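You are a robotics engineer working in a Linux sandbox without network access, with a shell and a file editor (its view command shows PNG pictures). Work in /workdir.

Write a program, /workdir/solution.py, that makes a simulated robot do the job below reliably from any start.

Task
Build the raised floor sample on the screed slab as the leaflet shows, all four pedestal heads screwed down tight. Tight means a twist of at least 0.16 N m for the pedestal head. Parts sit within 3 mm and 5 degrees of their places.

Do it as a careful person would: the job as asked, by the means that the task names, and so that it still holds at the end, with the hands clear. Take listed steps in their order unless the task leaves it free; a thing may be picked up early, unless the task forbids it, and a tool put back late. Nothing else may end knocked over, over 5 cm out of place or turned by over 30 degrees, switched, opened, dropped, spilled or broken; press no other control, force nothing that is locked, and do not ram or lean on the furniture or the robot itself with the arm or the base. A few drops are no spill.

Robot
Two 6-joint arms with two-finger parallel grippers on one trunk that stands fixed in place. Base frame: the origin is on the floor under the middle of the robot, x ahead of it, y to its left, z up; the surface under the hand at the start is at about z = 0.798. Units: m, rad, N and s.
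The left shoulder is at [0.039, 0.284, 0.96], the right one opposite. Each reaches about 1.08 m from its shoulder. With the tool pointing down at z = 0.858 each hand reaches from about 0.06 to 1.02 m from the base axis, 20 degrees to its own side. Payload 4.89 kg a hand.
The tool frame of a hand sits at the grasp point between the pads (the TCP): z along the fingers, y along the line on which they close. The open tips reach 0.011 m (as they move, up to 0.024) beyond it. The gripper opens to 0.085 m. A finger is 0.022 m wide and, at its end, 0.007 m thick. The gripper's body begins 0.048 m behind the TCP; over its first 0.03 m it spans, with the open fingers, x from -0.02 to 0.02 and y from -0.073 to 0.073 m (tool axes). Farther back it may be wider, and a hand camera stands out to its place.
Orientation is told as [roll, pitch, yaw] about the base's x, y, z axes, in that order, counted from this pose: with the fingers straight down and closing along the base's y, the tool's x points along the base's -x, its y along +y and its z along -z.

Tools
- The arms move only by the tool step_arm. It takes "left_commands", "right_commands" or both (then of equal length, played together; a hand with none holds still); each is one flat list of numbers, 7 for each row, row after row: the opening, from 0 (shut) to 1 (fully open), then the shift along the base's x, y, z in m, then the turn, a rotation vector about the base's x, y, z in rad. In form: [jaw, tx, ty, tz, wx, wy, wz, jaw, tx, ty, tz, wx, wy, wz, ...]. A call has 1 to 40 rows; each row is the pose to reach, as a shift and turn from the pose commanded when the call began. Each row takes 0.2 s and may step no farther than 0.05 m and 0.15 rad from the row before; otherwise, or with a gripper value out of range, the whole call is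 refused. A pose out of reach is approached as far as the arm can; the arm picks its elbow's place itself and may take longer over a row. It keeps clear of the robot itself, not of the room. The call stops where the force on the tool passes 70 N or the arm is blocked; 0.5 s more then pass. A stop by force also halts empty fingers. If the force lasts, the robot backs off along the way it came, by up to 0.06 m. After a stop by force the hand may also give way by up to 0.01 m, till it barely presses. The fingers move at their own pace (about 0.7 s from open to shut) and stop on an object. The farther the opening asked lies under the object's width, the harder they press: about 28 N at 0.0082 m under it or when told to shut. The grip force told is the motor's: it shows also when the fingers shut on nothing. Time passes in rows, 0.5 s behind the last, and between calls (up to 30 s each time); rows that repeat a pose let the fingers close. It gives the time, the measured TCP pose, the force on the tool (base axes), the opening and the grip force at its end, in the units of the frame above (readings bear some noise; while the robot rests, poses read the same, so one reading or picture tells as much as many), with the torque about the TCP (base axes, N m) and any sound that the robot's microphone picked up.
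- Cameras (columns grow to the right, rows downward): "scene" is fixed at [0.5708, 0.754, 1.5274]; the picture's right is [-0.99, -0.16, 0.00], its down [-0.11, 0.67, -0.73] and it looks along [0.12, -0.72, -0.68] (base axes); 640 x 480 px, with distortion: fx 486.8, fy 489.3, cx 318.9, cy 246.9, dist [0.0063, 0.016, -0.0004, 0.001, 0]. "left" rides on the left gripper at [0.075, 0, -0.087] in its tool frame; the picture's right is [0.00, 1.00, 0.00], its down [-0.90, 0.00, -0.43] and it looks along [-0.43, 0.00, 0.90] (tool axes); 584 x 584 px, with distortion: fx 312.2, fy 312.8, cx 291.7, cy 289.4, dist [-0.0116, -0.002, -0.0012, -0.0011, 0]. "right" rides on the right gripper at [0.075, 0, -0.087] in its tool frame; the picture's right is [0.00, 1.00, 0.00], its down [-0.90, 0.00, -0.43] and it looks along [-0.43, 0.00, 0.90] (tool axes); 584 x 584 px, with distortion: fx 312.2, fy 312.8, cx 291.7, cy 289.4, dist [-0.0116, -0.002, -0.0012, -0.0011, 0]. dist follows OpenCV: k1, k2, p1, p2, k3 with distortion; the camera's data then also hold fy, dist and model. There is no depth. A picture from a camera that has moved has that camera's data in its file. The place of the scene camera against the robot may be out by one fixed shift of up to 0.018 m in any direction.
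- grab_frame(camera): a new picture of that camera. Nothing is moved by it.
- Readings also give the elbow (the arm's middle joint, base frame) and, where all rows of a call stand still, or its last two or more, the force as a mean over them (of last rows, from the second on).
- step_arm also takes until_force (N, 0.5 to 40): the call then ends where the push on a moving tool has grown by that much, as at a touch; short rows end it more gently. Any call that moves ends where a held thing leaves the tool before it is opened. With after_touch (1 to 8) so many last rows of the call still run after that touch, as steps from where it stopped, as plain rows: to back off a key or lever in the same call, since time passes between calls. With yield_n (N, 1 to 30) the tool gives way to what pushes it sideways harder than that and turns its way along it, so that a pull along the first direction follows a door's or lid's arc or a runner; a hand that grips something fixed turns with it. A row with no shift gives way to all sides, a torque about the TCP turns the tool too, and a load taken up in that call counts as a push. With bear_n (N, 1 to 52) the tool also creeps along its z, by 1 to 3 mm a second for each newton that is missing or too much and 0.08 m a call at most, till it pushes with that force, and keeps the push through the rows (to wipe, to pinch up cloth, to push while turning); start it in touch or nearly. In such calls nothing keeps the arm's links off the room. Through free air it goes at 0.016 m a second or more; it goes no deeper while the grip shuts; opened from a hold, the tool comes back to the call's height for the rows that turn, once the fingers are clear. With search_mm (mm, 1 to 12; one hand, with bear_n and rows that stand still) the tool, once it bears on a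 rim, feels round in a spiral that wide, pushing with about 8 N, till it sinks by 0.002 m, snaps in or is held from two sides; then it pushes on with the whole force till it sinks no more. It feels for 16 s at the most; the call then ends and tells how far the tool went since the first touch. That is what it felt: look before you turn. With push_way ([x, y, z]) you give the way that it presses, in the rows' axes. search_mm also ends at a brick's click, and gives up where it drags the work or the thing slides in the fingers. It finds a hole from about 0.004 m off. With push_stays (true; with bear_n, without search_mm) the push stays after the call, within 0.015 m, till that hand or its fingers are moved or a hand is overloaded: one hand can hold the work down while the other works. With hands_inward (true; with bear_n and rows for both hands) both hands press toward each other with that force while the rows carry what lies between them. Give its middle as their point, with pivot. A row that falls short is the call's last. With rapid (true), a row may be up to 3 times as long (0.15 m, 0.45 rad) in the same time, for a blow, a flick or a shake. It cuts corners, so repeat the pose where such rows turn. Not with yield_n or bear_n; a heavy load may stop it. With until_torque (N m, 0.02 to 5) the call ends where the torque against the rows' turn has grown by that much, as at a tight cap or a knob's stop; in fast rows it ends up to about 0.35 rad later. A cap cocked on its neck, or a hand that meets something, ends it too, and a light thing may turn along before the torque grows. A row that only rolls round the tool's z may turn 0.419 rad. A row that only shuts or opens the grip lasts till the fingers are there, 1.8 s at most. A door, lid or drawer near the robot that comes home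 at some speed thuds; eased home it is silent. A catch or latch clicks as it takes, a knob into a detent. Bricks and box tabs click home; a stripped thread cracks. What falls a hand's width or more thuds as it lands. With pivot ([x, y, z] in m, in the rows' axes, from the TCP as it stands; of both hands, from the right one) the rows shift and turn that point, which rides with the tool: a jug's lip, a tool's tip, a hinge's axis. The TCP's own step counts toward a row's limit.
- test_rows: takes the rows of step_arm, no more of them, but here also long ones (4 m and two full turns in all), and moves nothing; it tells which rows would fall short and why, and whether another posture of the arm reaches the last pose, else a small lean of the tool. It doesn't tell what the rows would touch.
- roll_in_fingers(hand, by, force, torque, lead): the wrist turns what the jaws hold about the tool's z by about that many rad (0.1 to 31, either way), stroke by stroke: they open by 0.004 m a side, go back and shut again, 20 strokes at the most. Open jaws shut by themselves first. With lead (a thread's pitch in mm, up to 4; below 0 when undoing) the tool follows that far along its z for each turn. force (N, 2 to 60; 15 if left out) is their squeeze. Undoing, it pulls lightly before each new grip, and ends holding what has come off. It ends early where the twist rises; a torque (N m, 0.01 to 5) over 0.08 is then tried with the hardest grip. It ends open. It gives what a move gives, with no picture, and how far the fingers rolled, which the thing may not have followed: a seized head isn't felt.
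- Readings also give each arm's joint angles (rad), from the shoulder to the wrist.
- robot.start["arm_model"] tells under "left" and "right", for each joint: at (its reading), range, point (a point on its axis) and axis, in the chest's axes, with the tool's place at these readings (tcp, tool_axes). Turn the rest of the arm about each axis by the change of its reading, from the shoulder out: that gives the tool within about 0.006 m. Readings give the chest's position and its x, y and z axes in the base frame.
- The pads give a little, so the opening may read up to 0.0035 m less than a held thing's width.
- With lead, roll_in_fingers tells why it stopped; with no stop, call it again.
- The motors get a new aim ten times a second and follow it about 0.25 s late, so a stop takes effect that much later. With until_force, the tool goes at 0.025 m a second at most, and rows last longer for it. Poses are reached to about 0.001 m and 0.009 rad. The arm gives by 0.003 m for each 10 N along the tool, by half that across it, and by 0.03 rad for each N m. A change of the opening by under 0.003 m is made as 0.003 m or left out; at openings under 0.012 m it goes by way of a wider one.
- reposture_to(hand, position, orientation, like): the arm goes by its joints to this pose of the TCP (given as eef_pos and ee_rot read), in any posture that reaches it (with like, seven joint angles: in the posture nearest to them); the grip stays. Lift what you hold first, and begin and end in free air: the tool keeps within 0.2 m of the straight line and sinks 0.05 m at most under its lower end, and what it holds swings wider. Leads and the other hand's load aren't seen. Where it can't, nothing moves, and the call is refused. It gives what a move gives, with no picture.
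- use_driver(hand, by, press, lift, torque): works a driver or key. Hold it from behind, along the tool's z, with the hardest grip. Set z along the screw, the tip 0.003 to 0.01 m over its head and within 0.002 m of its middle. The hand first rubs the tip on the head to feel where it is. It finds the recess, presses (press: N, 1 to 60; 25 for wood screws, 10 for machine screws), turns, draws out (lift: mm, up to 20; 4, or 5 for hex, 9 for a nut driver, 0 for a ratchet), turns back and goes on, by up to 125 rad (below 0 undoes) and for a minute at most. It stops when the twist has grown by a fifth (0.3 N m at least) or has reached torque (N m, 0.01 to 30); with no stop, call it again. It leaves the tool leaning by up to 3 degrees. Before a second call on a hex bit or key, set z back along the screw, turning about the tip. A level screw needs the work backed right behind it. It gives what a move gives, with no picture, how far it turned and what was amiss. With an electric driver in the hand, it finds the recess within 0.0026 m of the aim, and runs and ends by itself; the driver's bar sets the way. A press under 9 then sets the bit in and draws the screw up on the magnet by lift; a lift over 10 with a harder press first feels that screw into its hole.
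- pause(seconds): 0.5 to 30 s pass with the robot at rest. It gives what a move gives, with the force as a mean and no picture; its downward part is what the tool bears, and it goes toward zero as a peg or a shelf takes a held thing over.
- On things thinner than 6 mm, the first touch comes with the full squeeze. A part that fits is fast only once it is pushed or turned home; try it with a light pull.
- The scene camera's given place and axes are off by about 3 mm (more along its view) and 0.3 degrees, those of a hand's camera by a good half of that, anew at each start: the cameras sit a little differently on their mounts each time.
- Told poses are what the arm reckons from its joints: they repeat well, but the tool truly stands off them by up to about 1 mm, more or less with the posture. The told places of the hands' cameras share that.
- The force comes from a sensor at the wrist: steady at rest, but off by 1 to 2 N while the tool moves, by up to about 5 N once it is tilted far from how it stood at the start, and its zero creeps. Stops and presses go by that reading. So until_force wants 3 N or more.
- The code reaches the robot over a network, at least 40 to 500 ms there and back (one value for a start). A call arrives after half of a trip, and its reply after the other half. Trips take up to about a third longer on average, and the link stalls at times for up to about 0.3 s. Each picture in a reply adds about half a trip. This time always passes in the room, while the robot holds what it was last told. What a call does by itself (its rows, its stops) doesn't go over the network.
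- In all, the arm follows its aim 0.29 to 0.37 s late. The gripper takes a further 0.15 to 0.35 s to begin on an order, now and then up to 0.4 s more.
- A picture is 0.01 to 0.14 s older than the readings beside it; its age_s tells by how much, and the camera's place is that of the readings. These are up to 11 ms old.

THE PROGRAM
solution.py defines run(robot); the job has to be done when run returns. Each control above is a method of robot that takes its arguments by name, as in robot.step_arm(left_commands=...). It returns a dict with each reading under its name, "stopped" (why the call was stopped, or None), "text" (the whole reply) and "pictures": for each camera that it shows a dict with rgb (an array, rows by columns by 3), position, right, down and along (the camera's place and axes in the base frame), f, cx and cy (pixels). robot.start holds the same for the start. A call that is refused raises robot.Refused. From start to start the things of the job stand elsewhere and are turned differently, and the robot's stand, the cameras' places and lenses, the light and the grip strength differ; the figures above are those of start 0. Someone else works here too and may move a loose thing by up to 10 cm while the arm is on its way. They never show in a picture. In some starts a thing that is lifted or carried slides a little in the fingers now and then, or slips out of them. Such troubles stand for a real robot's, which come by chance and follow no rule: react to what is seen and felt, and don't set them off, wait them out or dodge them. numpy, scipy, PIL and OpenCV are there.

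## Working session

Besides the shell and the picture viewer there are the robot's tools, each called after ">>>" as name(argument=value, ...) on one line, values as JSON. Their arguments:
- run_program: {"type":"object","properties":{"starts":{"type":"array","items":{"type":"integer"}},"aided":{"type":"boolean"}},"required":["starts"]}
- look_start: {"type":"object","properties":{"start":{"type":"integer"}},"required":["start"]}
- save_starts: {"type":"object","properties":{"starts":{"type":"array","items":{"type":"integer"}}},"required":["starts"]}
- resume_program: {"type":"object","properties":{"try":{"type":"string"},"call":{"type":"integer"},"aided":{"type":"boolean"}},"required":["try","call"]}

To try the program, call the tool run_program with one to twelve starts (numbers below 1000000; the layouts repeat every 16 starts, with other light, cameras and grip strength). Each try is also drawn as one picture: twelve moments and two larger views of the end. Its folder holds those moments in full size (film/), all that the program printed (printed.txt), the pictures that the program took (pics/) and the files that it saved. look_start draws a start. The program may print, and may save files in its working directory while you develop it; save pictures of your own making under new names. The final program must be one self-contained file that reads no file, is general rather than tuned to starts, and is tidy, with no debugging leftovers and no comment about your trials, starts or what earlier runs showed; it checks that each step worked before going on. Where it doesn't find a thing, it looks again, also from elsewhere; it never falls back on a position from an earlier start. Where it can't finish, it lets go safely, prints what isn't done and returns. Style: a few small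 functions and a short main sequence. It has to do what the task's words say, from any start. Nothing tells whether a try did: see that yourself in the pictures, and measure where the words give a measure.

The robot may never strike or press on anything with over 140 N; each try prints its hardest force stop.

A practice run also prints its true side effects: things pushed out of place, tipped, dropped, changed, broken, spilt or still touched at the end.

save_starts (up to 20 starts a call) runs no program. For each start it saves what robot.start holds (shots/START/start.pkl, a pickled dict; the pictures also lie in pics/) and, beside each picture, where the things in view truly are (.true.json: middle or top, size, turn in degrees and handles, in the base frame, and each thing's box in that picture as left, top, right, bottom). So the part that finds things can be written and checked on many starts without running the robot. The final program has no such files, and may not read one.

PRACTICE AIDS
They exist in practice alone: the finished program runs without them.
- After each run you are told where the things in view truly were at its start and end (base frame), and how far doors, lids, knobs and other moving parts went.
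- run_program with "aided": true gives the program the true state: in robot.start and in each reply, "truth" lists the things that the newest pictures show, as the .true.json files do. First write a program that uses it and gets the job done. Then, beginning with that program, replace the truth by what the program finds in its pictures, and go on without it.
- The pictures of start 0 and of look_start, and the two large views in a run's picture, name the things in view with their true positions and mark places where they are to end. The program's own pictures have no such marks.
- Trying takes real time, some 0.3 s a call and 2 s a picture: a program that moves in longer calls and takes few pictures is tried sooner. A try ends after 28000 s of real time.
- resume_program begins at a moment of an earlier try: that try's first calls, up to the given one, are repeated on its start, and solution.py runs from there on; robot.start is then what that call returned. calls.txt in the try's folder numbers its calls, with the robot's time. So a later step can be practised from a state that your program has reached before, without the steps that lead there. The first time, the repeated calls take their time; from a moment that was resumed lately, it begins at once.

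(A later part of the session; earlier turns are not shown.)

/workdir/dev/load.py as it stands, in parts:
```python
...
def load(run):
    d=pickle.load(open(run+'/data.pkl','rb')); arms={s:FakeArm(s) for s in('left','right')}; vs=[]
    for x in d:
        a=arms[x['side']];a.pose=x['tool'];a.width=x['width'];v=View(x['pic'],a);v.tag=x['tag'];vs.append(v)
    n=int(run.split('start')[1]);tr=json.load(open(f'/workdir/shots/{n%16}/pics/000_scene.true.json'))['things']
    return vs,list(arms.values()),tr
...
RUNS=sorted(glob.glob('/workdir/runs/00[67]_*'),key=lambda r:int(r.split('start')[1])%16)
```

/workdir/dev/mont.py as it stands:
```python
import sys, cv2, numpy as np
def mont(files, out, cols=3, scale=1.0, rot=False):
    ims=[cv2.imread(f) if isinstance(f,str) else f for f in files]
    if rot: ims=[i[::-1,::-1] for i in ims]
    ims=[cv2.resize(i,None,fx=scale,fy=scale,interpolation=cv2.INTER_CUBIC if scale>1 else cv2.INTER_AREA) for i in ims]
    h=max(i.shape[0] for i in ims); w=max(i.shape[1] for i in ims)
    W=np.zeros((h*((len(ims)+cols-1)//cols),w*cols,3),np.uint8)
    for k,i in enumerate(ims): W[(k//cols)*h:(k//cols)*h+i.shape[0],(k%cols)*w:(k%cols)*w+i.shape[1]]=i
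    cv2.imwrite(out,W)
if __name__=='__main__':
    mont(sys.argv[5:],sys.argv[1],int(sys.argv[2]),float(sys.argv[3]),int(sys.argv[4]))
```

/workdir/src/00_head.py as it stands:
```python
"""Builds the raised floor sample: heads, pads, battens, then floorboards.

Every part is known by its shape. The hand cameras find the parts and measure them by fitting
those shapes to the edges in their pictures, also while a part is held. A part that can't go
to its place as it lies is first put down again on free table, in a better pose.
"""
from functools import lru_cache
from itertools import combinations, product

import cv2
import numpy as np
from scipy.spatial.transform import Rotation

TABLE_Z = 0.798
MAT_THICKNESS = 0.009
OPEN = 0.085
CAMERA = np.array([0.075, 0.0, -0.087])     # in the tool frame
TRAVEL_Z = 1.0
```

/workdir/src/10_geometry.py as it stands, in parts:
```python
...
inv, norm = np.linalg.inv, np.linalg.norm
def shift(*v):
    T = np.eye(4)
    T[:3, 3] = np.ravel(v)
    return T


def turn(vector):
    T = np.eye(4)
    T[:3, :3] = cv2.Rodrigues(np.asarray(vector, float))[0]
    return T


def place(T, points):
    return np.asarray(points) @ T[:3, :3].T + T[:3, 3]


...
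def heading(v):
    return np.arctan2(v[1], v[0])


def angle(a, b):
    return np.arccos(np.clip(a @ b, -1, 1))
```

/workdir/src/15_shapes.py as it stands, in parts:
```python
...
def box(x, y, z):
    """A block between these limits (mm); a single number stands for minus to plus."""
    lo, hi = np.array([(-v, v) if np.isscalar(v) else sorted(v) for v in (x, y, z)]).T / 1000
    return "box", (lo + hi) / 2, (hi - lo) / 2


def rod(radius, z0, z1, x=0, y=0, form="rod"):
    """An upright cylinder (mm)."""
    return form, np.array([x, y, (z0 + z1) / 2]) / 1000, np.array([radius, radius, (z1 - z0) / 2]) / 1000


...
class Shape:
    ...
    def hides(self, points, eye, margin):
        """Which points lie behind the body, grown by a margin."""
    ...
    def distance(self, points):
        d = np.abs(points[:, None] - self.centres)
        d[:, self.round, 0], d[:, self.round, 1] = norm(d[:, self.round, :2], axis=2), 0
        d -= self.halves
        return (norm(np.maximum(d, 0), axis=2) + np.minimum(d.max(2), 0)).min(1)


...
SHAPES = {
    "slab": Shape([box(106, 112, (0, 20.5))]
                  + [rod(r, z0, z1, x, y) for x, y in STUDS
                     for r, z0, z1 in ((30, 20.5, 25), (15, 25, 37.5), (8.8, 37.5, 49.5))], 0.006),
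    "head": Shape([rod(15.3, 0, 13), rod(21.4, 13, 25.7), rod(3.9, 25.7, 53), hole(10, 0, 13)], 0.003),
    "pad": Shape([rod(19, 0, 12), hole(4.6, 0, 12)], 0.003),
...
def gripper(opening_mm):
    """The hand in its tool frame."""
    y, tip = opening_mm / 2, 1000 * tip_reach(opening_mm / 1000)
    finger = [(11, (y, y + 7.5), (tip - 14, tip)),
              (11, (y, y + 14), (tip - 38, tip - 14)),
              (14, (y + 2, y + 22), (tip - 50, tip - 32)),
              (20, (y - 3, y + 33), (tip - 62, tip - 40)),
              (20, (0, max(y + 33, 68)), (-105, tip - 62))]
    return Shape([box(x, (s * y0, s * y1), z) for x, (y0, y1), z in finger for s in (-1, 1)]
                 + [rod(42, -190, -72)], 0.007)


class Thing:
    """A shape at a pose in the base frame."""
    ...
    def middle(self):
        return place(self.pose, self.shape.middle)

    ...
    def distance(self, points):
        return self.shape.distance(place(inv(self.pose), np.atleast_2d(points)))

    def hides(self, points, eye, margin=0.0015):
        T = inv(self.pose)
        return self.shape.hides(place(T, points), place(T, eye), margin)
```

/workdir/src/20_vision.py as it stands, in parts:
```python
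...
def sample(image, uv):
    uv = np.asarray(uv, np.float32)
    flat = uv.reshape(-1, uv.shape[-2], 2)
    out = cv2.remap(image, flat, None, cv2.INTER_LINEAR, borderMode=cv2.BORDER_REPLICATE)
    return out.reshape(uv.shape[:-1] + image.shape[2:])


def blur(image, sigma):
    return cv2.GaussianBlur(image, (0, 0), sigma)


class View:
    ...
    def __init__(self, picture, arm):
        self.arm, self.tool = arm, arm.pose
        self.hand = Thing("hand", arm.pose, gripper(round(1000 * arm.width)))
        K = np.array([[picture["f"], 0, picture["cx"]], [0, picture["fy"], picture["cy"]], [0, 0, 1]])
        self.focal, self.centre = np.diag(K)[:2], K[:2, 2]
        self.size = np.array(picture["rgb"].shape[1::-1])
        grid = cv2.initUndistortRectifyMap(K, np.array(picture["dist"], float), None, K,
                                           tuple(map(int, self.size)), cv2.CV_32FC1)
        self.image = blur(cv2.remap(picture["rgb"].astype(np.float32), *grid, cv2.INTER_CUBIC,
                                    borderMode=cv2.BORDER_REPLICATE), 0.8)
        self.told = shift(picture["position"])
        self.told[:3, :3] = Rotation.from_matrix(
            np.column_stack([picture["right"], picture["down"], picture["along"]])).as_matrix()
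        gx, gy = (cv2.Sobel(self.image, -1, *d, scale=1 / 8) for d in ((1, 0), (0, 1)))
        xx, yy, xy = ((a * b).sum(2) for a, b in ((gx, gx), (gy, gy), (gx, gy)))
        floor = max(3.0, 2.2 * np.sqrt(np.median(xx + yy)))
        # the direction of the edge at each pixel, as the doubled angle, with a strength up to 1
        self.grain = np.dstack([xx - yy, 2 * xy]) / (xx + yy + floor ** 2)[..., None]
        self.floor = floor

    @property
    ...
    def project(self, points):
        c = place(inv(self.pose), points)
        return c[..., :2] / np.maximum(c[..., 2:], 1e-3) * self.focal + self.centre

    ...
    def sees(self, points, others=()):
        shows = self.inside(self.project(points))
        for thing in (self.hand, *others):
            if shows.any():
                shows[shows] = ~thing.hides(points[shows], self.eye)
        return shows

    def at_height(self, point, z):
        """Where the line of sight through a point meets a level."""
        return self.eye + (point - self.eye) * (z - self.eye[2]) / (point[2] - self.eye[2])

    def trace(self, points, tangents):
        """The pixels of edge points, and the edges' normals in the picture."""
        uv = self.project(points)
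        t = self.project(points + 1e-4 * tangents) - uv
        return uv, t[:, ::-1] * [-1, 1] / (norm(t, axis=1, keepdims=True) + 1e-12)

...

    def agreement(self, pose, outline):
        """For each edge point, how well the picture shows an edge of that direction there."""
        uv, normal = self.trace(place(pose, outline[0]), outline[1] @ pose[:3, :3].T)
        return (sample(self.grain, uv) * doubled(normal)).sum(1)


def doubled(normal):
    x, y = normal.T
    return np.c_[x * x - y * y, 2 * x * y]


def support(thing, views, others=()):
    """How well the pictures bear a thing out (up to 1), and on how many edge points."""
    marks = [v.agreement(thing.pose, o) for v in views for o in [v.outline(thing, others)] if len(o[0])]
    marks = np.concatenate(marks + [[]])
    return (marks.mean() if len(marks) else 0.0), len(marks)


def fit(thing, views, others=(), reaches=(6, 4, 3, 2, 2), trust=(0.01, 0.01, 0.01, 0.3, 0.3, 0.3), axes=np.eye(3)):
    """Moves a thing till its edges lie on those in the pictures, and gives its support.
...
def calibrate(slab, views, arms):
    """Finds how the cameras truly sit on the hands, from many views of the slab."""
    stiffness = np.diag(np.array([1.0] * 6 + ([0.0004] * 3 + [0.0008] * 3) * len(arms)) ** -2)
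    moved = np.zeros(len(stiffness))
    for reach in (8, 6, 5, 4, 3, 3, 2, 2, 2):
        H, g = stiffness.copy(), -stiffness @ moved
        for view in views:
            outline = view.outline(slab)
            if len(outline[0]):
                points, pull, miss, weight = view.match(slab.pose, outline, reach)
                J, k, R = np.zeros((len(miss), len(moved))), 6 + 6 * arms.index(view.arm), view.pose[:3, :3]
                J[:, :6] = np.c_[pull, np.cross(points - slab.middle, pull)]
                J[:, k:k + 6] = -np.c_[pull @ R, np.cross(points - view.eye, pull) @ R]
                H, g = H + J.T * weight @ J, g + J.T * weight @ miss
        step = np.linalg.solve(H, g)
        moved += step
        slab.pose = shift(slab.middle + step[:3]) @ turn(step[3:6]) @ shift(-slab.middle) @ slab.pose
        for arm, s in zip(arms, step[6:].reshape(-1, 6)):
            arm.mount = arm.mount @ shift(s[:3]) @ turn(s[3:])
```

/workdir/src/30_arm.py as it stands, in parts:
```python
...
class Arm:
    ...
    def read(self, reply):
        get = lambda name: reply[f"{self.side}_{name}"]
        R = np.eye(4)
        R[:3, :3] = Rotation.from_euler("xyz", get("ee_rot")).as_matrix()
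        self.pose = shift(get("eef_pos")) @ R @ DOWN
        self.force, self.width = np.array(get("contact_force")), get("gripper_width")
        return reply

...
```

View /workdir/my/a.png

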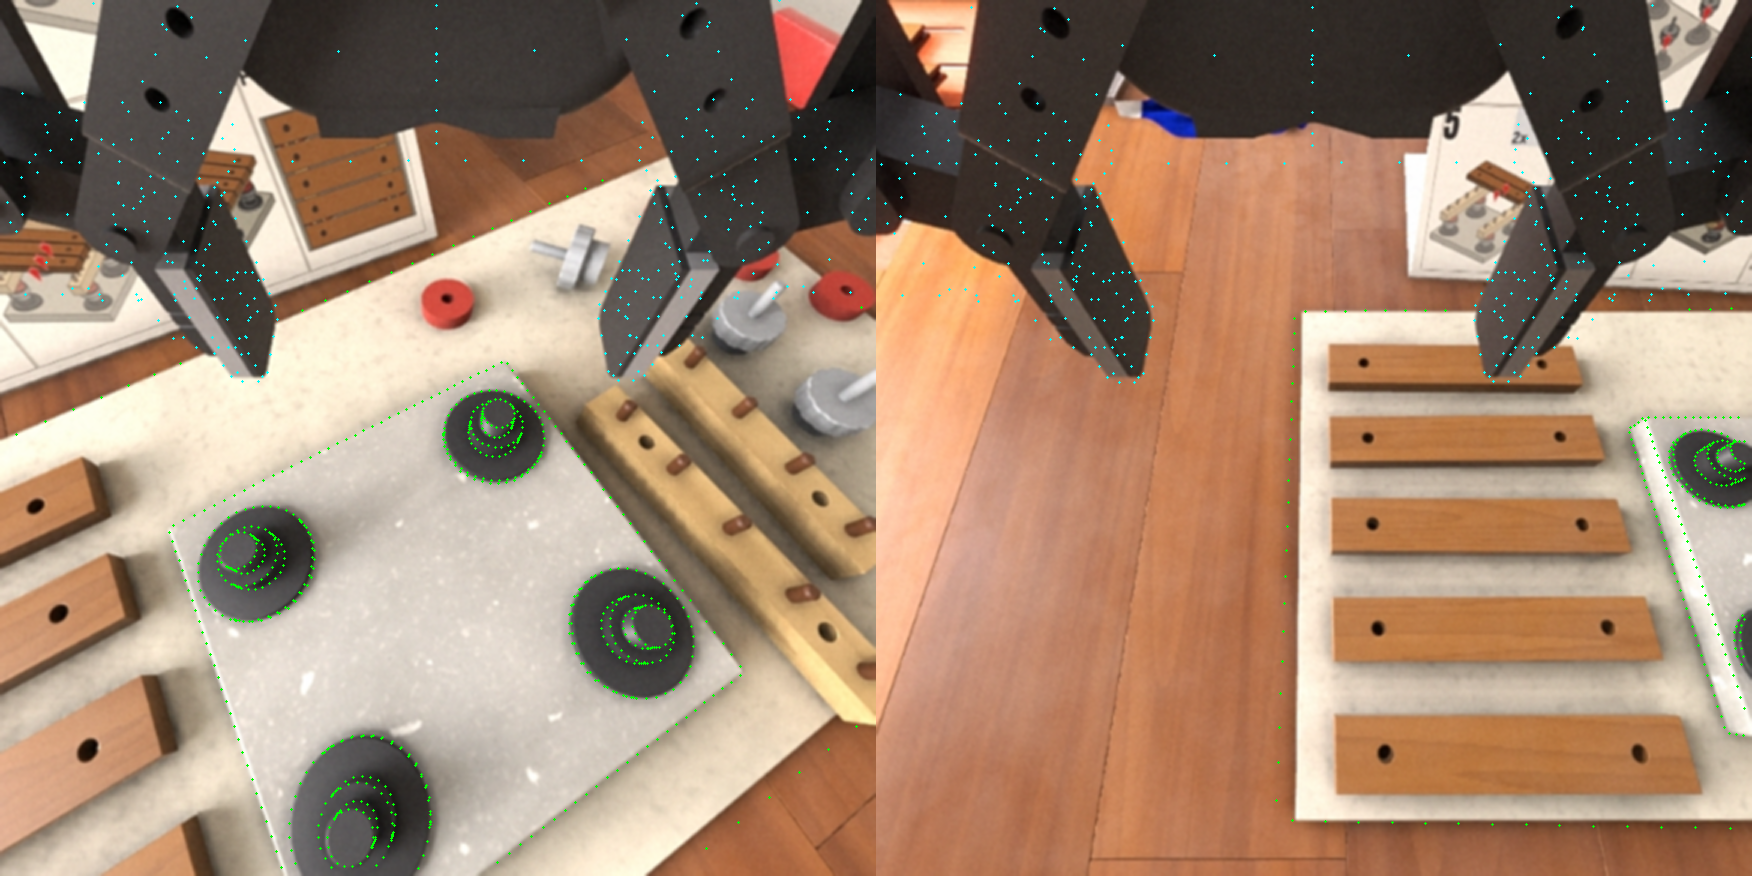

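```bash
cd /workdir; python3 - <<'E'
import re
p='src/20_vision.py';s=open(p).read()
s=s.replace("np.array([1.0] * 6 + ([0.0004] * 3 + [0.0008] * 3) * len(arms))","np.array([1, 1, 1, 1e-6, 1e-6, 1] + ([0.0004] * 3 + [0.0008] * 3) * len(arms))")
open(p,'w').write(s)
p='src/15_shapes.py';s=open(p).read()
s=s.replace("(20, (y - 3, y + 33), (tip - 62, tip - 40)),","(20, (y - 3, y + 31), (tip - 62, tip - 44)),").replace("(20, (0, max(y + 33, 68)), (-105, tip - 62))]","(20, (min(y - 3, 14), max(y + 31, 68)), (-105, tip - 62))]").replace("+ [rod(42, -190, -72)]","+ [box(20, 30, (-105, -48)), rod(42, -190, -72)]")
open(p,'w').write(s)
E
cat > src/25_find.py <<'E'
# ---------------------------------------------------------------- finding things

class Plan:
    """A picture redrawn as a map of the table, with the spots that hint at parts."""

    CELL, LEVEL = 0.0015, TABLE_Z + 0.025

    def __init__(self, view):
        self.view = view
        centre = view.at_height(place(view.pose, [0, -0.2, 1]), self.LEVEL)
        steps = np.arange(-0.36, 0.36, self.CELL)
        self.points = centre + steps[:, None, None] * X + steps[:, None] * Y
        coarse = self.points[2::4, 2::4]
        clear = view.sees(coarse.reshape(-1, 3)).reshape(coarse.shape[:2])
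        clear &= norm(coarse - view.eye, axis=2) < 1.7 * (view.eye[2] - self.LEVEL)
        self.clear = cv2.resize(cv2.erode(clear.astype(np.uint8), np.ones((3, 3))), (len(steps),) * 2,
                                interpolation=cv2.INTER_NEAREST) > 0
        self.colour = np.log(np.maximum(sample(view.image, view.project(self.points)), 0) + 10)
        self.light = self.colour.mean(2)

    def smooth(self, image, sigma):
        return blur(image, sigma / self.CELL)

    def peaks(self, merit, least, apart, most):
        size = int(apart / self.CELL) * 2 + 1
        merit = (merit * self.clear).astype(np.float32)
        top = (merit >= cv2.dilate(merit, np.ones((size, size)))) & (merit > least)
        return self.points[top][np.argsort(-merit[top])[:most]]

    def dark_spots(self, sigma, least, most):
        image = self.smooth(self.light, sigma)
        xx, yy, xy = (cv2.Sobel(image, -1, *d, scale=0.25) for d in ((2, 0), (0, 2), (1, 1)))
        return self.peaks(lesser_root(xx, yy, xy) * (sigma / self.CELL) ** 2, least, 2 * sigma, most)

    def red_spots(self):
        r, g, b = self.colour.transpose(2, 0, 1)
        return self.peaks(self.smooth(r - 2 * g + b, 0.008), 0.35, 0.02, 10)

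    def grey_spots(self):
        """Grey places with edges in all directions."""
        r, g, b = self.colour.transpose(2, 0, 1)
        grey = np.exp(-(np.maximum(r - b - np.percentile((r - b)[self.clear], 2), 0) / 0.3) ** 2).astype(np.float32)
        gx, gy = (cv2.Sobel(self.light, -1, *d, scale=1 / 8) for d in ((1, 0), (0, 1)))
        weight = self.clear / (gx * gx + gy * gy + 0.03 ** 2)
        corner = lesser_root(*(self.smooth(m * weight, 0.012) for m in (gx * gx, gy * gy, gx * gy)))
        return self.peaks(np.sqrt(np.maximum(corner, 0)) * self.smooth(grey, 0.007), 0.08, 0.015, 20)


def lesser_root(xx, yy, xy):
    return (xx + yy) / 2 - np.hypot((xx - yy) / 2, xy)


def pairs(plan, spots, apart, height, tolerance):
    """Level poses whose x axis runs through two spots, which lie that far apart and that high on the part."""
    for a, b in combinations(spots, 2):
        scale = apart / norm(a - b)
        if abs(scale - 1) < tolerance:
            eye = plan.view.eye
            yield shift(eye + ((a + b) / 2 - eye) * scale - height * Z) @ turn(heading(b - a) * Z)


def slab_guesses(plan):
    for T in pairs(plan, plan.dark_spots(0.02, 0.12, 8), 0.15, 0.028, 0.12):
        T = shift(plan.view.at_height(T[:3, 3], TABLE_Z + MAT_THICKNESS) - T[:3, 3]) @ T
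        for side in (-1, 1):
            pose = T @ shift(0, side * 0.063, 0) @ turn(np.pi / 2 * Z)
            yield pose if pose[0, 0] > 0 else pose @ turn(np.pi * Z)


def board_guesses(plan):
    return pairs(plan, plan.dark_spots(0.003, 0.05, 50), 0.15, 0.015, 0.08)


def batten_guesses(plan):
    for T in pairs(plan, plan.dark_spots(0.003, 0.05, 50), 0.126, 0.024, 0.1):
        yield T
        yield from (shift(plan.view.at_height(place(T, 0.024 * Z), Plan.LEVEL + 0.008) - place(T, 0.024 * Z))
                    @ T @ shift(x, 0, 0) for x in (-0.021, 0.021))


def round_guess(view, kind, spot, slopes):
    """The pose of a round part near a spot that best matches the edges in a picture."""
    shape, best = SHAPES[kind], (-1, None)
    centre = place(shift(spot), np.zeros(3))
    pixel = norm(centre - view.eye) / view.focal[0]
    slide = np.array(list(product(np.arange(-0.014, 0.0141, 0.002) / pixel, repeat=2)))
    for slope in slopes:
        for way in np.linspace(0, 2 * np.pi, 24 if slope else 1, endpoint=False):
            T = shift(centre) @ turn(way * Z) @ turn(slope * Y) @ shift(0, 0, -HUB[kind])
            points, tangents = shape.outline(place(inv(T), view.eye))
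            uv, normal = view.trace(place(T, points), tangents @ T[:3, :3].T)
            marks = (sample(view.soft_grain, uv + slide[:, None]) * doubled(normal)).sum(2).mean(1)
            if marks.max() > best[0]:
                u, v = (view.project(centre) + slide[marks.argmax()] - view.centre) / view.focal
                best = marks.max(), shift(view.at_height(place(view.pose, [u, v, 1]), centre[2]) - centre) @ T
    return best[1]


HUB = {"head": 0.0195, "pad": 0.006}        # height of the middle of the rim


def guesses(kind, plan, others):
    if kind in HUB:
        spots, slopes = ((plan.red_spots(), (0, 0.4, np.pi / 2)) if kind == "pad"
                         else (plan.grey_spots(), (0, 1.1, np.pi / 2, 2.15)))
        level = TABLE_Z + (0.012 if kind == "pad" else 0.027)
        spots = [plan.view.at_height(s, level) for s in spots]
        return [round_guess(plan.view, kind, s, slopes) for s in spots
                if not any(o.hides(s[None], plan.view.eye, 0.002)[0] for o in others)]
    return {"slab": slab_guesses, "board": board_guesses, "batten": batten_guesses}[kind](plan)


def overlap(a, b):
    if norm(a.middle - b.middle) > a.shape.radius + b.shape.radius:
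        return False
    core = a.shape.middle + (a.shape.points - a.shape.middle) * 0.6
    return (b.distance(place(a.pose, core)) < -0.002).mean() > 0.08


def find(kind, views, others, least=0.4):
    """The things of a kind that the pictures show besides the others, the clearest first."""
    found = []
    for view in views:
        known = others + [thing for _, thing in found]
        ranked = []
        for pose in guesses(kind, view.plan, known):
            thing = Thing(kind, pose)
            outline = view.outline(thing)
            if len(outline[0]) > 40:
                ranked.append((view.agreement(pose, outline, view.soft_grain).mean(), thing))
        for mark, thing in sorted(ranked, key=lambda r: -r[0])[:10]:
            if mark < 0.12 or any(overlap(thing, o) for o in others) \
                    or any(norm(thing.middle - t.middle) < 0.006 for _, t in found):
                continue
            if fit(thing, [view], others, (5, 3, 2), trust=(0.005, 0.005, 0.001, 0.1, 0.1, 0.1)) < least:
                continue
            merit = fit(thing, views, others)
            if merit > least and all(m < merit for m, t in found if overlap(thing, t)):
                found = [(m, t) for m, t in found if not overlap(thing, t)] + [(merit, thing)]
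    for m, t in found: t.merit = m
    return [thing for _, thing in sorted(found, key=lambda r: -r[0])]


E
python3 - <<'E'
p='/workdir/src/20_vision.py';s=open(p).read()
s=s.replace("""        self.floor = floor
""","""        self.soft_grain, self.floor = blur(self.grain, 1.2), floor

    @cached_property
    def plan(self):
        return Plan(self)
""")
s=s.replace("def agreement(self, pose, outline):","def agreement(self, pose, outline, grain):").replace("sample(self.grain, uv)","sample(grain, uv)").replace("v.agreement(thing.pose, o)","v.agreement(thing.pose, o, v.grain)")
open(p,'w').write(s)
p='/workdir/src/00_head.py';s=open(p).read()
s=s.replace("import lru_cache","import cached_property, lru_cache");open(p,'w').write(s)
E
cat > dev/t2.py <<'E'
exec(open('dev/load.py').read())
cv2.setNumThreads(1)
NAME={'slab':'slab','head':'head','pad':'pad','batten':'batten','board':'floorboard'}
for k in map(int,sys.argv[1:]):
    run=RUNS[k];vs,arms,tr=load(run);sv=[v for v in vs if v.tag=='survey'];t0=time.time()
    f=find('slab',sv,[]);slab=f[0];line=f'{run[-7:]} slab {[round(t.merit,2) for t in f]}'
    calibrate(slab,vs,arms);things=[slab]
    for kind in('batten','board','pad','head'):
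        t1=time.time();f=find(kind,sv,things,0.3);T=[t for t in tr if NAME[kind] in t['name']];line+=f'\n   {kind} {time.time()-t1:.0f}s'
        used=set()
        for t in f:
            d=[norm(t.middle-x['centre']) for x in T];j=int(np.argmin(d))
            if d[j]<.02: used.add(j);line+=f" {t.merit:.2f}/{d[j]*1000:.1f}/{np.degrees(angle(t.axis,Z))-T[j]['tilt']:.0f}"
            else: line+=f' FALSE({t.merit:.2f} {t.middle.round(2)})'
        line+=''.join(f" MISS{x['centre']}" for j,x in enumerate(T) if j not in used);things+=f[:len(T)]
    print(line,flush=True)
E
export OMP_NUM_THREADS=1 OPENBLAS_NUM_THREADS=1; (python3 dev/t2.py 0 1 2 3 > my/o1 2>&1 & python3 dev/t2.py 6 7 10 11 > my/o2 2>&1; wait); cat my/o1 my/o2
```

```text
start16 slab [np.float64(0.55)]
   batten 4s 0.71/0.6/3 0.69/0.5/0
   board 2s 0.90/1.5/1 0.90/1.3/1 0.89/1.0/1 0.89/1.6/1 0.89/0.7/1
   pad 1s 0.90/0.9/2 0.90/0.7/1 0.85/0.7/1 0.85/1.0/1 FALSE(0.64 [1.26 0.46 0.81]) FALSE(0.56 [ 1.23 -0.51  0.81]) FALSE(0.53 [ 0.97 -0.52  0.81]) FALSE(0.50 [1.26 0.52 0.81]) FALSE(0.43 [ 1.04 -0.51  0.82])
   head 22s 0.58/0.4/-1 0.52/0.7/-3 0.52/0.9/-0 0.48/1.0/1 FALSE(0.48 [ 1.18 -0.08  0.83]) FALSE(0.48 [ 1.18 -0.56  0.83]) FALSE(0.46 [1.2  0.09 0.82]) FALSE(0.41 [0.95 0.17 0.82]) FALSE(0.38 [ 1.27 -0.37  0.82]) FALSE(0.37 [ 0.95 -0.04  0.82]) FALSE(0.37 [0.87 0.42 0.82]) FALSE(0.37 [ 0.47 -0.55  0.82]) FALSE(0.36 [0.97 0.11 0.83]) FALSE(0.35 [ 0.95 -0.1   0.82]) FALSE(0.32 [0.61 0.4  0.83]) FALSE(0.31 [ 0.61 -0.16  0.83]) FALSE(0.30 [1.04 0.15 0.83]) FALSE(0.30 [ 1.   -0.56  0.83])
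start17 slab [np.float64(0.63)]
   batten 4s 0.77/1.4/0 0.75/1.3/1
   board 1s 0.93/0.8/1 0.92/0.8/1 0.92/0.9/0 0.90/0.9/1 0.87/1.0/1 FALSE(0.32 [ 1.03 -0.53  0.8 ])
   pad 1s 0.89/1.3/1 0.87/1.8/-0 0.86/0.9/0 0.82/1.8/-0 FALSE(0.77 [ 1.21 -0.51  0.81]) FALSE(0.75 [ 0.97 -0.51  0.81]) FALSE(0.74 [ 1.05 -0.51  0.81]) FALSE(0.67 [1.26 0.46 0.81]) FALSE(0.52 [1.26 0.52 0.81]) FALSE(0.36 [ 1.14 -0.51  0.81])
   head 24s 0.61/1.5/-0 0.54/1.9/-1 0.49/2.0/1 FALSE(0.39 [0.61 0.18 0.83]) FALSE(0.39 [ 1.26 -0.38  0.82]) FALSE(0.35 [ 0.63 -0.31  0.82]) FALSE(0.33 [ 0.61 -0.11  0.83]) 0.31/9.7/24 FALSE(0.30 [ 1.2  -0.09  0.82]) FALSE(0.30 [0.6  0.71 0.83]) FALSE(0.30 [0.61 0.39 0.83]) FALSE(0.30 [1.06 0.08 0.83])
start18 slab [np.float64(0.66)]
   batten 3s 0.75/1.2/0 0.69/1.4/1
   board 1s 0.92/1.5/1 0.92/1.6/1 0.91/1.5/2 0.91/1.6/0 0.90/1.5/1
   pad 1s 0.89/2.0/1 0.86/1.3/0 0.76/1.2/1 0.69/1.7/0 FALSE(0.39 [1.27 0.37 0.81]) FALSE(0.35 [ 1.28 -0.43  0.81]) FALSE(0.33 [ 0.88 -0.61  0.81])
   head 22s 0.61/1.5/-1 0.58/2.1/-1 0.54/1.0/0 0.51/1.2/-1 FALSE(0.35 [ 0.55 -0.63  0.82]) FALSE(0.34 [ 0.4  -0.63  0.82]) FALSE(0.34 [ 0.61 -0.21  0.83]) FALSE(0.33 [0.72 0.14 0.82]) FALSE(0.33 [ 0.61 -0.38  0.83]) FALSE(0.32 [ 1.06 -0.01  0.83]) FALSE(0.32 [0.97 0.15 0.83]) FALSE(0.31 [ 0.61 -0.08  0.83]) FALSE(0.31 [0.72 0.23 0.82])
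start19 slab [np.float64(0.49)]
   batten 4s 0.78/1.1/0 0.75/1.1/1
   board 1s 0.93/0.7/1 0.93/0.6/1 0.93/0.8/0 0.93/0.7/1 0.92/0.7/0 FALSE(0.32 [ 0.64 -0.05  0.83])
   pad 1s 0.94/0.9/1 0.92/1.0/1 0.90/0.8/0 0.90/0.7/1 FALSE(0.62 [ 1.2  -0.16  0.81]) FALSE(0.52 [ 1.21 -0.42  0.81]) FALSE(0.46 [ 0.87 -0.42  0.81]) FALSE(0.43 [ 0.83 -0.39  0.81]) FALSE(0.40 [ 1.05 -0.42  0.81]) FALSE(0.40 [1.22 0.06 0.81]) FALSE(0.37 [ 1.19 -0.23  0.81])
   head 23s 0.70/1.1/-0 0.63/1.6/1 0.60/1.6/0 0.55/1.3/-2 FALSE(0.44 [ 0.98 -0.67  0.82]) FALSE(0.43 [0.53 0.5  0.83]) FALSE(0.39 [0.95 0.36 0.82]) FALSE(0.38 [ 0.98 -0.64  0.83]) FALSE(0.37 [ 0.58 -0.47  0.83]) FALSE(0.35 [ 1.   -0.47  0.82]) FALSE(0.35 [ 1.03 -0.47  0.83]) FALSE(0.33 [ 0.62 -0.47  0.83]) FALSE(0.32 [ 0.72 -0.47  0.83]) FALSE(0.31 [ 0.77 -0.47  0.83]) FALSE(0.31 [ 1.13 -0.3   0.83])
start22 slab [np.float64(0.56)]
   batten 4s 0.78/1.9/1 0.75/1.8/0
   board 1s 0.92/0.7/0 0.91/0.7/1 0.90/0.6/0 0.90/0.5/0 0.87/0.7/1
   pad 1s 0.89/1.6/1 0.88/1.3/1 0.88/2.1/1 0.74/1.7/0 FALSE(0.67 [1.26 0.42 0.81]) FALSE(0.50 [ 1.22 -0.57  0.81]) FALSE(0.44 [ 1.29 -0.39  0.81]) FALSE(0.44 [ 1.14 -0.57  0.81]) FALSE(0.38 [ 1.01 -0.56  0.81]) FALSE(0.35 [ 1.06 -0.56  0.81])
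   head 24s 0.70/0.9/-0 0.70/1.7/-1 0.54/0.5/-0 FALSE(0.53 [ 1.   -0.6   0.83]) FALSE(0.51 [ 0.96 -0.11  0.82]) 0.51/3.9/-1 FALSE(0.46 [ 0.96 -0.16  0.82]) FALSE(0.44 [0.55 0.63 0.82]) FALSE(0.43 [1.19 0.11 0.84]) FALSE(0.41 [ 1.   -0.17  0.83]) FALSE(0.39 [1.   0.12 0.83]) FALSE(0.38 [ 1.   -0.06  0.83]) FALSE(0.35 [ 1.   -0.27  0.83]) FALSE(0.34 [0.74 0.36 0.82]) FALSE(0.31 [ 0.62 -0.36  0.82]) FALSE(0.31 [0.97 0.19 0.83]) FALSE(0.31 [ 0.5  -0.62  0.83]) FALSE(0.31 [1.25 0.4  0.83])
_start7 slab [np.float64(0.56)]
   batten 4s 0.76/1.2/0 0.69/1.1/1
   board 1s 0.92/1.2/1 0.92/1.0/1 0.91/1.2/1 0.90/1.4/1 0.86/0.7/0
   pad 1s 0.89/1.0/1 0.87/0.6/1 0.82/1.2/1 0.77/0.6/1
   head 22s 0.70/1.0/-1 0.65/1.0/1 0.59/2.1/2 0.53/0.9/0 FALSE(0.41 [ 0.36 -0.14  0.83]) FALSE(0.39 [1.01 0.02 0.82]) FALSE(0.34 [ 0.5  -0.63  0.82]) FALSE(0.34 [ 0.53 -0.63  0.82]) FALSE(0.33 [0.65 0.09 0.83]) FALSE(0.33 [0.37 0.63 0.83]) FALSE(0.32 [0.37 0.58 0.83]) FALSE(0.32 [1.1  0.01 0.82]) FALSE(0.31 [ 1.02 -0.65  0.84]) FALSE(0.31 [ 0.63 -0.63  0.82]) FALSE(0.31 [ 0.69 -0.63  0.82])
start26 slab [np.float64(0.65)]
   batten 5s 0.76/1.0/0 0.75/1.2/0
   board 1s 0.91/1.0/1 0.90/1.2/1 0.90/0.8/1 0.87/1.2/0 0.82/1.8/-3 FALSE(0.45 [ 0.91 -0.05  0.8 ]) FALSE(0.33 [ 1.15 -0.57  0.79])
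   pad 1s 0.89/1.4/1 0.88/1.5/2 0.78/1.9/-0 FALSE(0.51 [ 1.25 -0.56  0.81]) 0.42/8.1/26 FALSE(0.42 [ 1.09 -0.57  0.81]) FALSE(0.36 [ 0.85 -0.56  0.81]) FALSE(0.33 [1.25 0.39 0.81]) FALSE(0.32 [ 1.03 -0.56  0.81]) FALSE(0.31 [ 0.92 -0.56  0.81])
   head 22s 0.69/1.3/-1 0.68/0.5/-1 0.62/1.7/-3 0.59/1.6/-1 FALSE(0.54 [0.72 0.62 0.82]) FALSE(0.48 [ 0.44 -0.6   0.83]) FALSE(0.36 [ 1.22 -0.42  0.82]) FALSE(0.36 [0.89 0.37 0.82]) FALSE(0.34 [1.21 0.52 0.83]) FALSE(0.32 [1.21 0.4  0.83])
start11 slab [np.float64(0.6)]
   batten 4s 0.68/3.1/1 0.67/3.0/1
   board 1s 0.90/2.3/1 0.89/2.2/1 0.88/2.4/0 0.87/2.6/1 0.84/4.2/8 FALSE(0.30 [ 1.02 -0.52  0.8 ])
   pad 1s 0.88/2.8/2 0.86/2.9/2 0.82/2.9/0 0.77/3.7/20 FALSE(0.67 [ 1.   -0.51  0.81]) FALSE(0.64 [1.26 0.46 0.81]) FALSE(0.58 [ 0.97 -0.51  0.81]) FALSE(0.53 [ 1.24 -0.51  0.81]) FALSE(0.48 [ 1.06 -0.51  0.81])
   head 22s 0.58/3.2/-0 0.56/2.0/-1 0.56/2.9/0 FALSE(0.41 [0.62 0.09 0.82]) FALSE(0.39 [ 1.1  -0.54  0.83]) FALSE(0.37 [0.95 0.31 0.82]) FALSE(0.35 [1.04 0.12 0.83]) FALSE(0.35 [ 1.27 -0.37  0.82]) FALSE(0.33 [ 0.62 -0.31  0.82]) FALSE(0.33 [1.19 0.06 0.83]) 0.32/6.0/-3
```

```bash
cd /workdir && ls . src dev runs && wc -l src/*.py dev/*.py && cat src/00_head.py src/10_geometry.py src/15_shapes.py
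```

```text
.:
dev
my
pics
runs
shots
solution.py
src
start0

dev:
dims.py
e1.py
fit0.py
lib0.py
load.py
mont.py
t1.py
t2.py

runs:
002_start0
003_start15
004_start15
005_start15
006_start11
006_start16
006_start4
006_start7
007_start17
007_start18
007_start19
007_start21
007_start22
007_start24
007_start25
007_start26
007_start28
007_start29
007_start30
007_start31

src:
00_head.py
10_geometry.py
15_shapes.py
20_vision.py
25_find.py
30_arm.py
   20 src/00_head.py
   41 src/10_geometry.py
  130 src/15_shapes.py
  161 src/20_vision.py
  143 src/25_find.py
  112 src/30_arm.py
   42 dev/dims.py
   19 dev/e1.py
   62 dev/fit0.py
   78 dev/lib0.py
   21 dev/load.py
   11 dev/mont.py
   13 dev/t1.py
   16 dev/t2.py
  869 total
"""Builds the raised floor sample: heads, pads, battens, then floorboards.

Every part is known by its shape. The hand cameras find the parts and measure them by fitting
those shapes to the edges in their pictures, also while a part is held. A part that can't go
to its place as it lies is first put down again on free table, in a better pose.
"""
from functools import cached_property, lru_cache
from itertools import combinations, product

import cv2
import numpy as np
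from scipy.spatial.transform import Rotation

TABLE_Z = 0.798
MAT_THICKNESS = 0.009
OPEN = 0.085
CAMERA = np.array([0.075, 0.0, -0.087])     # in the tool frame
TRAVEL_Z = 1.0


# ---------------------------------------------------------------- geometry

X, Y, Z = np.eye(3)
DOWN = np.diag([-1.0, 1.0, -1.0, 1.0])      # the tool with its fingers straight down
inv, norm = np.linalg.inv, np.linalg.norm


def shift(*v):
    T = np.eye(4)
    T[:3, 3] = np.ravel(v)
    return T


def turn(vector):
    T = np.eye(4)
    T[:3, :3] = cv2.Rodrigues(np.asarray(vector, float))[0]
    return T


def place(T, points):
    return np.asarray(points) @ T[:3, :3].T + T[:3, 3]


def rotvec(T):
    return Rotation.from_matrix(T[:3, :3]).as_rotvec()


def swing(a, b):
    """The least turn that takes the unit vector a to b."""
    axis = np.cross(a, b)
    return turn(axis / max(norm(axis), 1e-12) * np.arctan2(norm(axis), a @ b))


def heading(v):
    return np.arctan2(v[1], v[0])


def angle(a, b):
    return np.arccos(np.clip(a @ b, -1, 1))


# ---------------------------------------------------------------- shapes

def box(x, y, z):
    """A block between these limits (mm); a single number stands for minus to plus."""
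    lo, hi = np.array([(-v, v) if np.isscalar(v) else sorted(v) for v in (x, y, z)]).T / 1000
    return "box", (lo + hi) / 2, (hi - lo) / 2


def rod(radius, z0, z1, x=0, y=0, form="rod"):
    """An upright cylinder (mm)."""
    return form, np.array([x, y, (z0 + z1) / 2]) / 1000, np.array([radius, radius, (z1 - z0) / 2]) / 1000


def hole(radius, z0, z1, x=0):
    return rod(radius, z0, z1, x, form="hole")


class Shape:
    """A body of blocks and cylinders."""

    def __init__(self, solids, spacing=0.004):
        self.solids, self.spacing = solids, spacing
        full = [s for s in solids if s[0] != "hole"]
        self.round = np.array([s[0] == "rod" for s in full])
        self.centres, self.halves = (np.array([s[k] for s in full]) for k in (1, 2))
        self.lo, self.hi = (self.centres - self.halves).min(0), (self.centres + self.halves).max(0)
        self.middle, self.radius = (self.lo + self.hi) / 2, norm(self.hi - self.lo) / 2
        self.points, self.tangents = (np.vstack(v) for v in zip(*(e for s in solids for e in self.edges(*s))))

    def edges(self, form, centre, half):
        if form == "box":
            for axis, a, b in product(range(3), (-1, 1), (-1, 1)):
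                n = int(2 * half[axis] / self.spacing) + 1
                corner = np.c_[(np.arange(n) + 0.5) / n * 2 - 1, np.full(n, a), np.full(n, b)]
                yield centre + np.roll(corner, axis, 1) * half, np.tile(np.eye(3)[axis], (n, 1))
        else:
            a = np.linspace(0, 2 * np.pi, int(10 + 6 * half[0] / self.spacing), endpoint=False)
            for end in (-1, 1):
                yield centre + np.c_[np.cos(a), np.sin(a), 0 * a + end] * half, np.c_[-np.sin(a), np.cos(a), 0 * a]

    def outline(self, eye):
        """Points and directions of the edges that show from there."""
        points, tangents = [self.points], [self.tangents]
        for centre, half in zip(self.centres[self.round], self.halves[self.round]):
            sight = eye - centre
            n = int(half[2] / 0.0015) + 1
            along = ((np.arange(n) + 0.5) / n * 2 - 1)[:, None] * Z
            for side in (-1, 1):
                a = heading(sight) + side * np.arccos(min(1, half[0] / (norm(sight[:2]) + 1e-9)))
                points.append(centre + (along + [np.cos(a), np.sin(a), 0]) * half)
                tangents.append(np.tile(Z, (n, 1)))
        points, tangents = np.vstack(points), np.vstack(tangents)
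        shows = ~self.hides(points, eye, -0.0001)
        return points[shows], tangents[shows]

    def hides(self, points, eye, margin):
        """Which points lie behind the body, grown by a margin."""
        start, half = points[:, None] - self.centres, self.halves + margin
        way = (eye - points)[:, None] + 1e-9
        a, b = (-half - start) / way, (half - start) / way
        enter, leave = np.minimum(a, b).max(2), np.maximum(a, b).min(2)
        s, w = start[..., :2], way[..., :2]
        ww, sw = (w * w).sum(2), (s * w).sum(2)
        root = np.sqrt(np.maximum(sw * sw - ww * ((s * s).sum(2) - half[:, 0] ** 2), 0))
        enter = np.where(self.round, np.maximum(enter, (-sw - root) / ww), enter)
        leave = np.where(self.round, np.minimum(leave, (-sw + root) / ww), leave)
        return (np.minimum(leave, 1) > np.maximum(enter, 0)).any(1)

    def distance(self, points):
        d = np.abs(points[:, None] - self.centres)
        d[:, self.round, 0], d[:, self.round, 1] = norm(d[:, self.round, :2], axis=2), 0
        d -= self.halves
        return (norm(np.maximum(d, 0), axis=2) + np.minimum(d.max(2), 0)).min(1)


STUDS = [(x, y) for x in (63, -63) for y in (75, -75)]      # mm from the slab's middle
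PEG_PITCH = 42
SHAPES = {
    "slab": Shape([box(106, 112, (0, 20.5))]
                  + [rod(r, z0, z1, x, y) for x, y in STUDS
                     for r, z0, z1 in ((30, 20.5, 25), (15, 25, 37.5), (8.8, 37.5, 49.5))], 0.006),
    "head": Shape([rod(15.3, 0, 13), rod(21.4, 13, 25.7), rod(3.9, 25.7, 53), hole(10, 0, 13)], 0.003),
    "pad": Shape([rod(19, 0, 12), hole(4.6, 0, 12)], 0.003),
    "batten": Shape([box(103, 13, (0, 24))] + [rod(3.9, 24, 38, k * PEG_PITCH) for k in range(-2, 3)]
                    + [hole(4.6, 0, 24, x) for x in (-63, 63)], 0.005),
    "board": Shape([box(105, 19.5, (0, 15))] + [hole(4.6, 0, 15, x) for x in (-75, 75)], 0.005),
    "mat": Shape([box(200, 385, (-1000 * MAT_THICKNESS, 0))], 0.02),
}


def tip_reach(opening):
    """How far the finger tips stand beyond the TCP."""
    return np.sqrt(0.0575 ** 2 - (opening / 2 - 0.0055) ** 2) - 0.033


@lru_cache(None)
def gripper(opening_mm):
    """The hand in its tool frame."""
    y, tip = opening_mm / 2, 1000 * tip_reach(opening_mm / 1000)
    finger = [(11, (y, y + 7.5), (tip - 14, tip)),
              (11, (y, y + 14), (tip - 38, tip - 14)),
              (14, (y + 2, y + 22), (tip - 50, tip - 32)),
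              (20, (y - 3, y + 31), (tip - 62, tip - 44)),
              (20, (min(y - 3, 14), max(y + 31, 68)), (-105, tip - 62))]
    return Shape([box(x, (s * y0, s * y1), z) for x, (y0, y1), z in finger for s in (-1, 1)]
                 + [box(20, 30, (-105, -48)), rod(42, -190, -72)], 0.007)


class Thing:
    """A shape at a pose in the base frame."""

    def __init__(self, kind, pose, shape=None):
        self.kind, self.pose, self.shape = kind, pose, shape or SHAPES[kind]

    @property
    def middle(self):
        return place(self.pose, self.shape.middle)

    @property
    def axis(self):
        return self.pose[:3, 2]

    def distance(self, points):
        return self.shape.distance(place(inv(self.pose), np.atleast_2d(points)))

    def hides(self, points, eye, margin=0.0015):
        T = inv(self.pose)
        return self.shape.hides(place(T, points), place(T, eye), margin)
```

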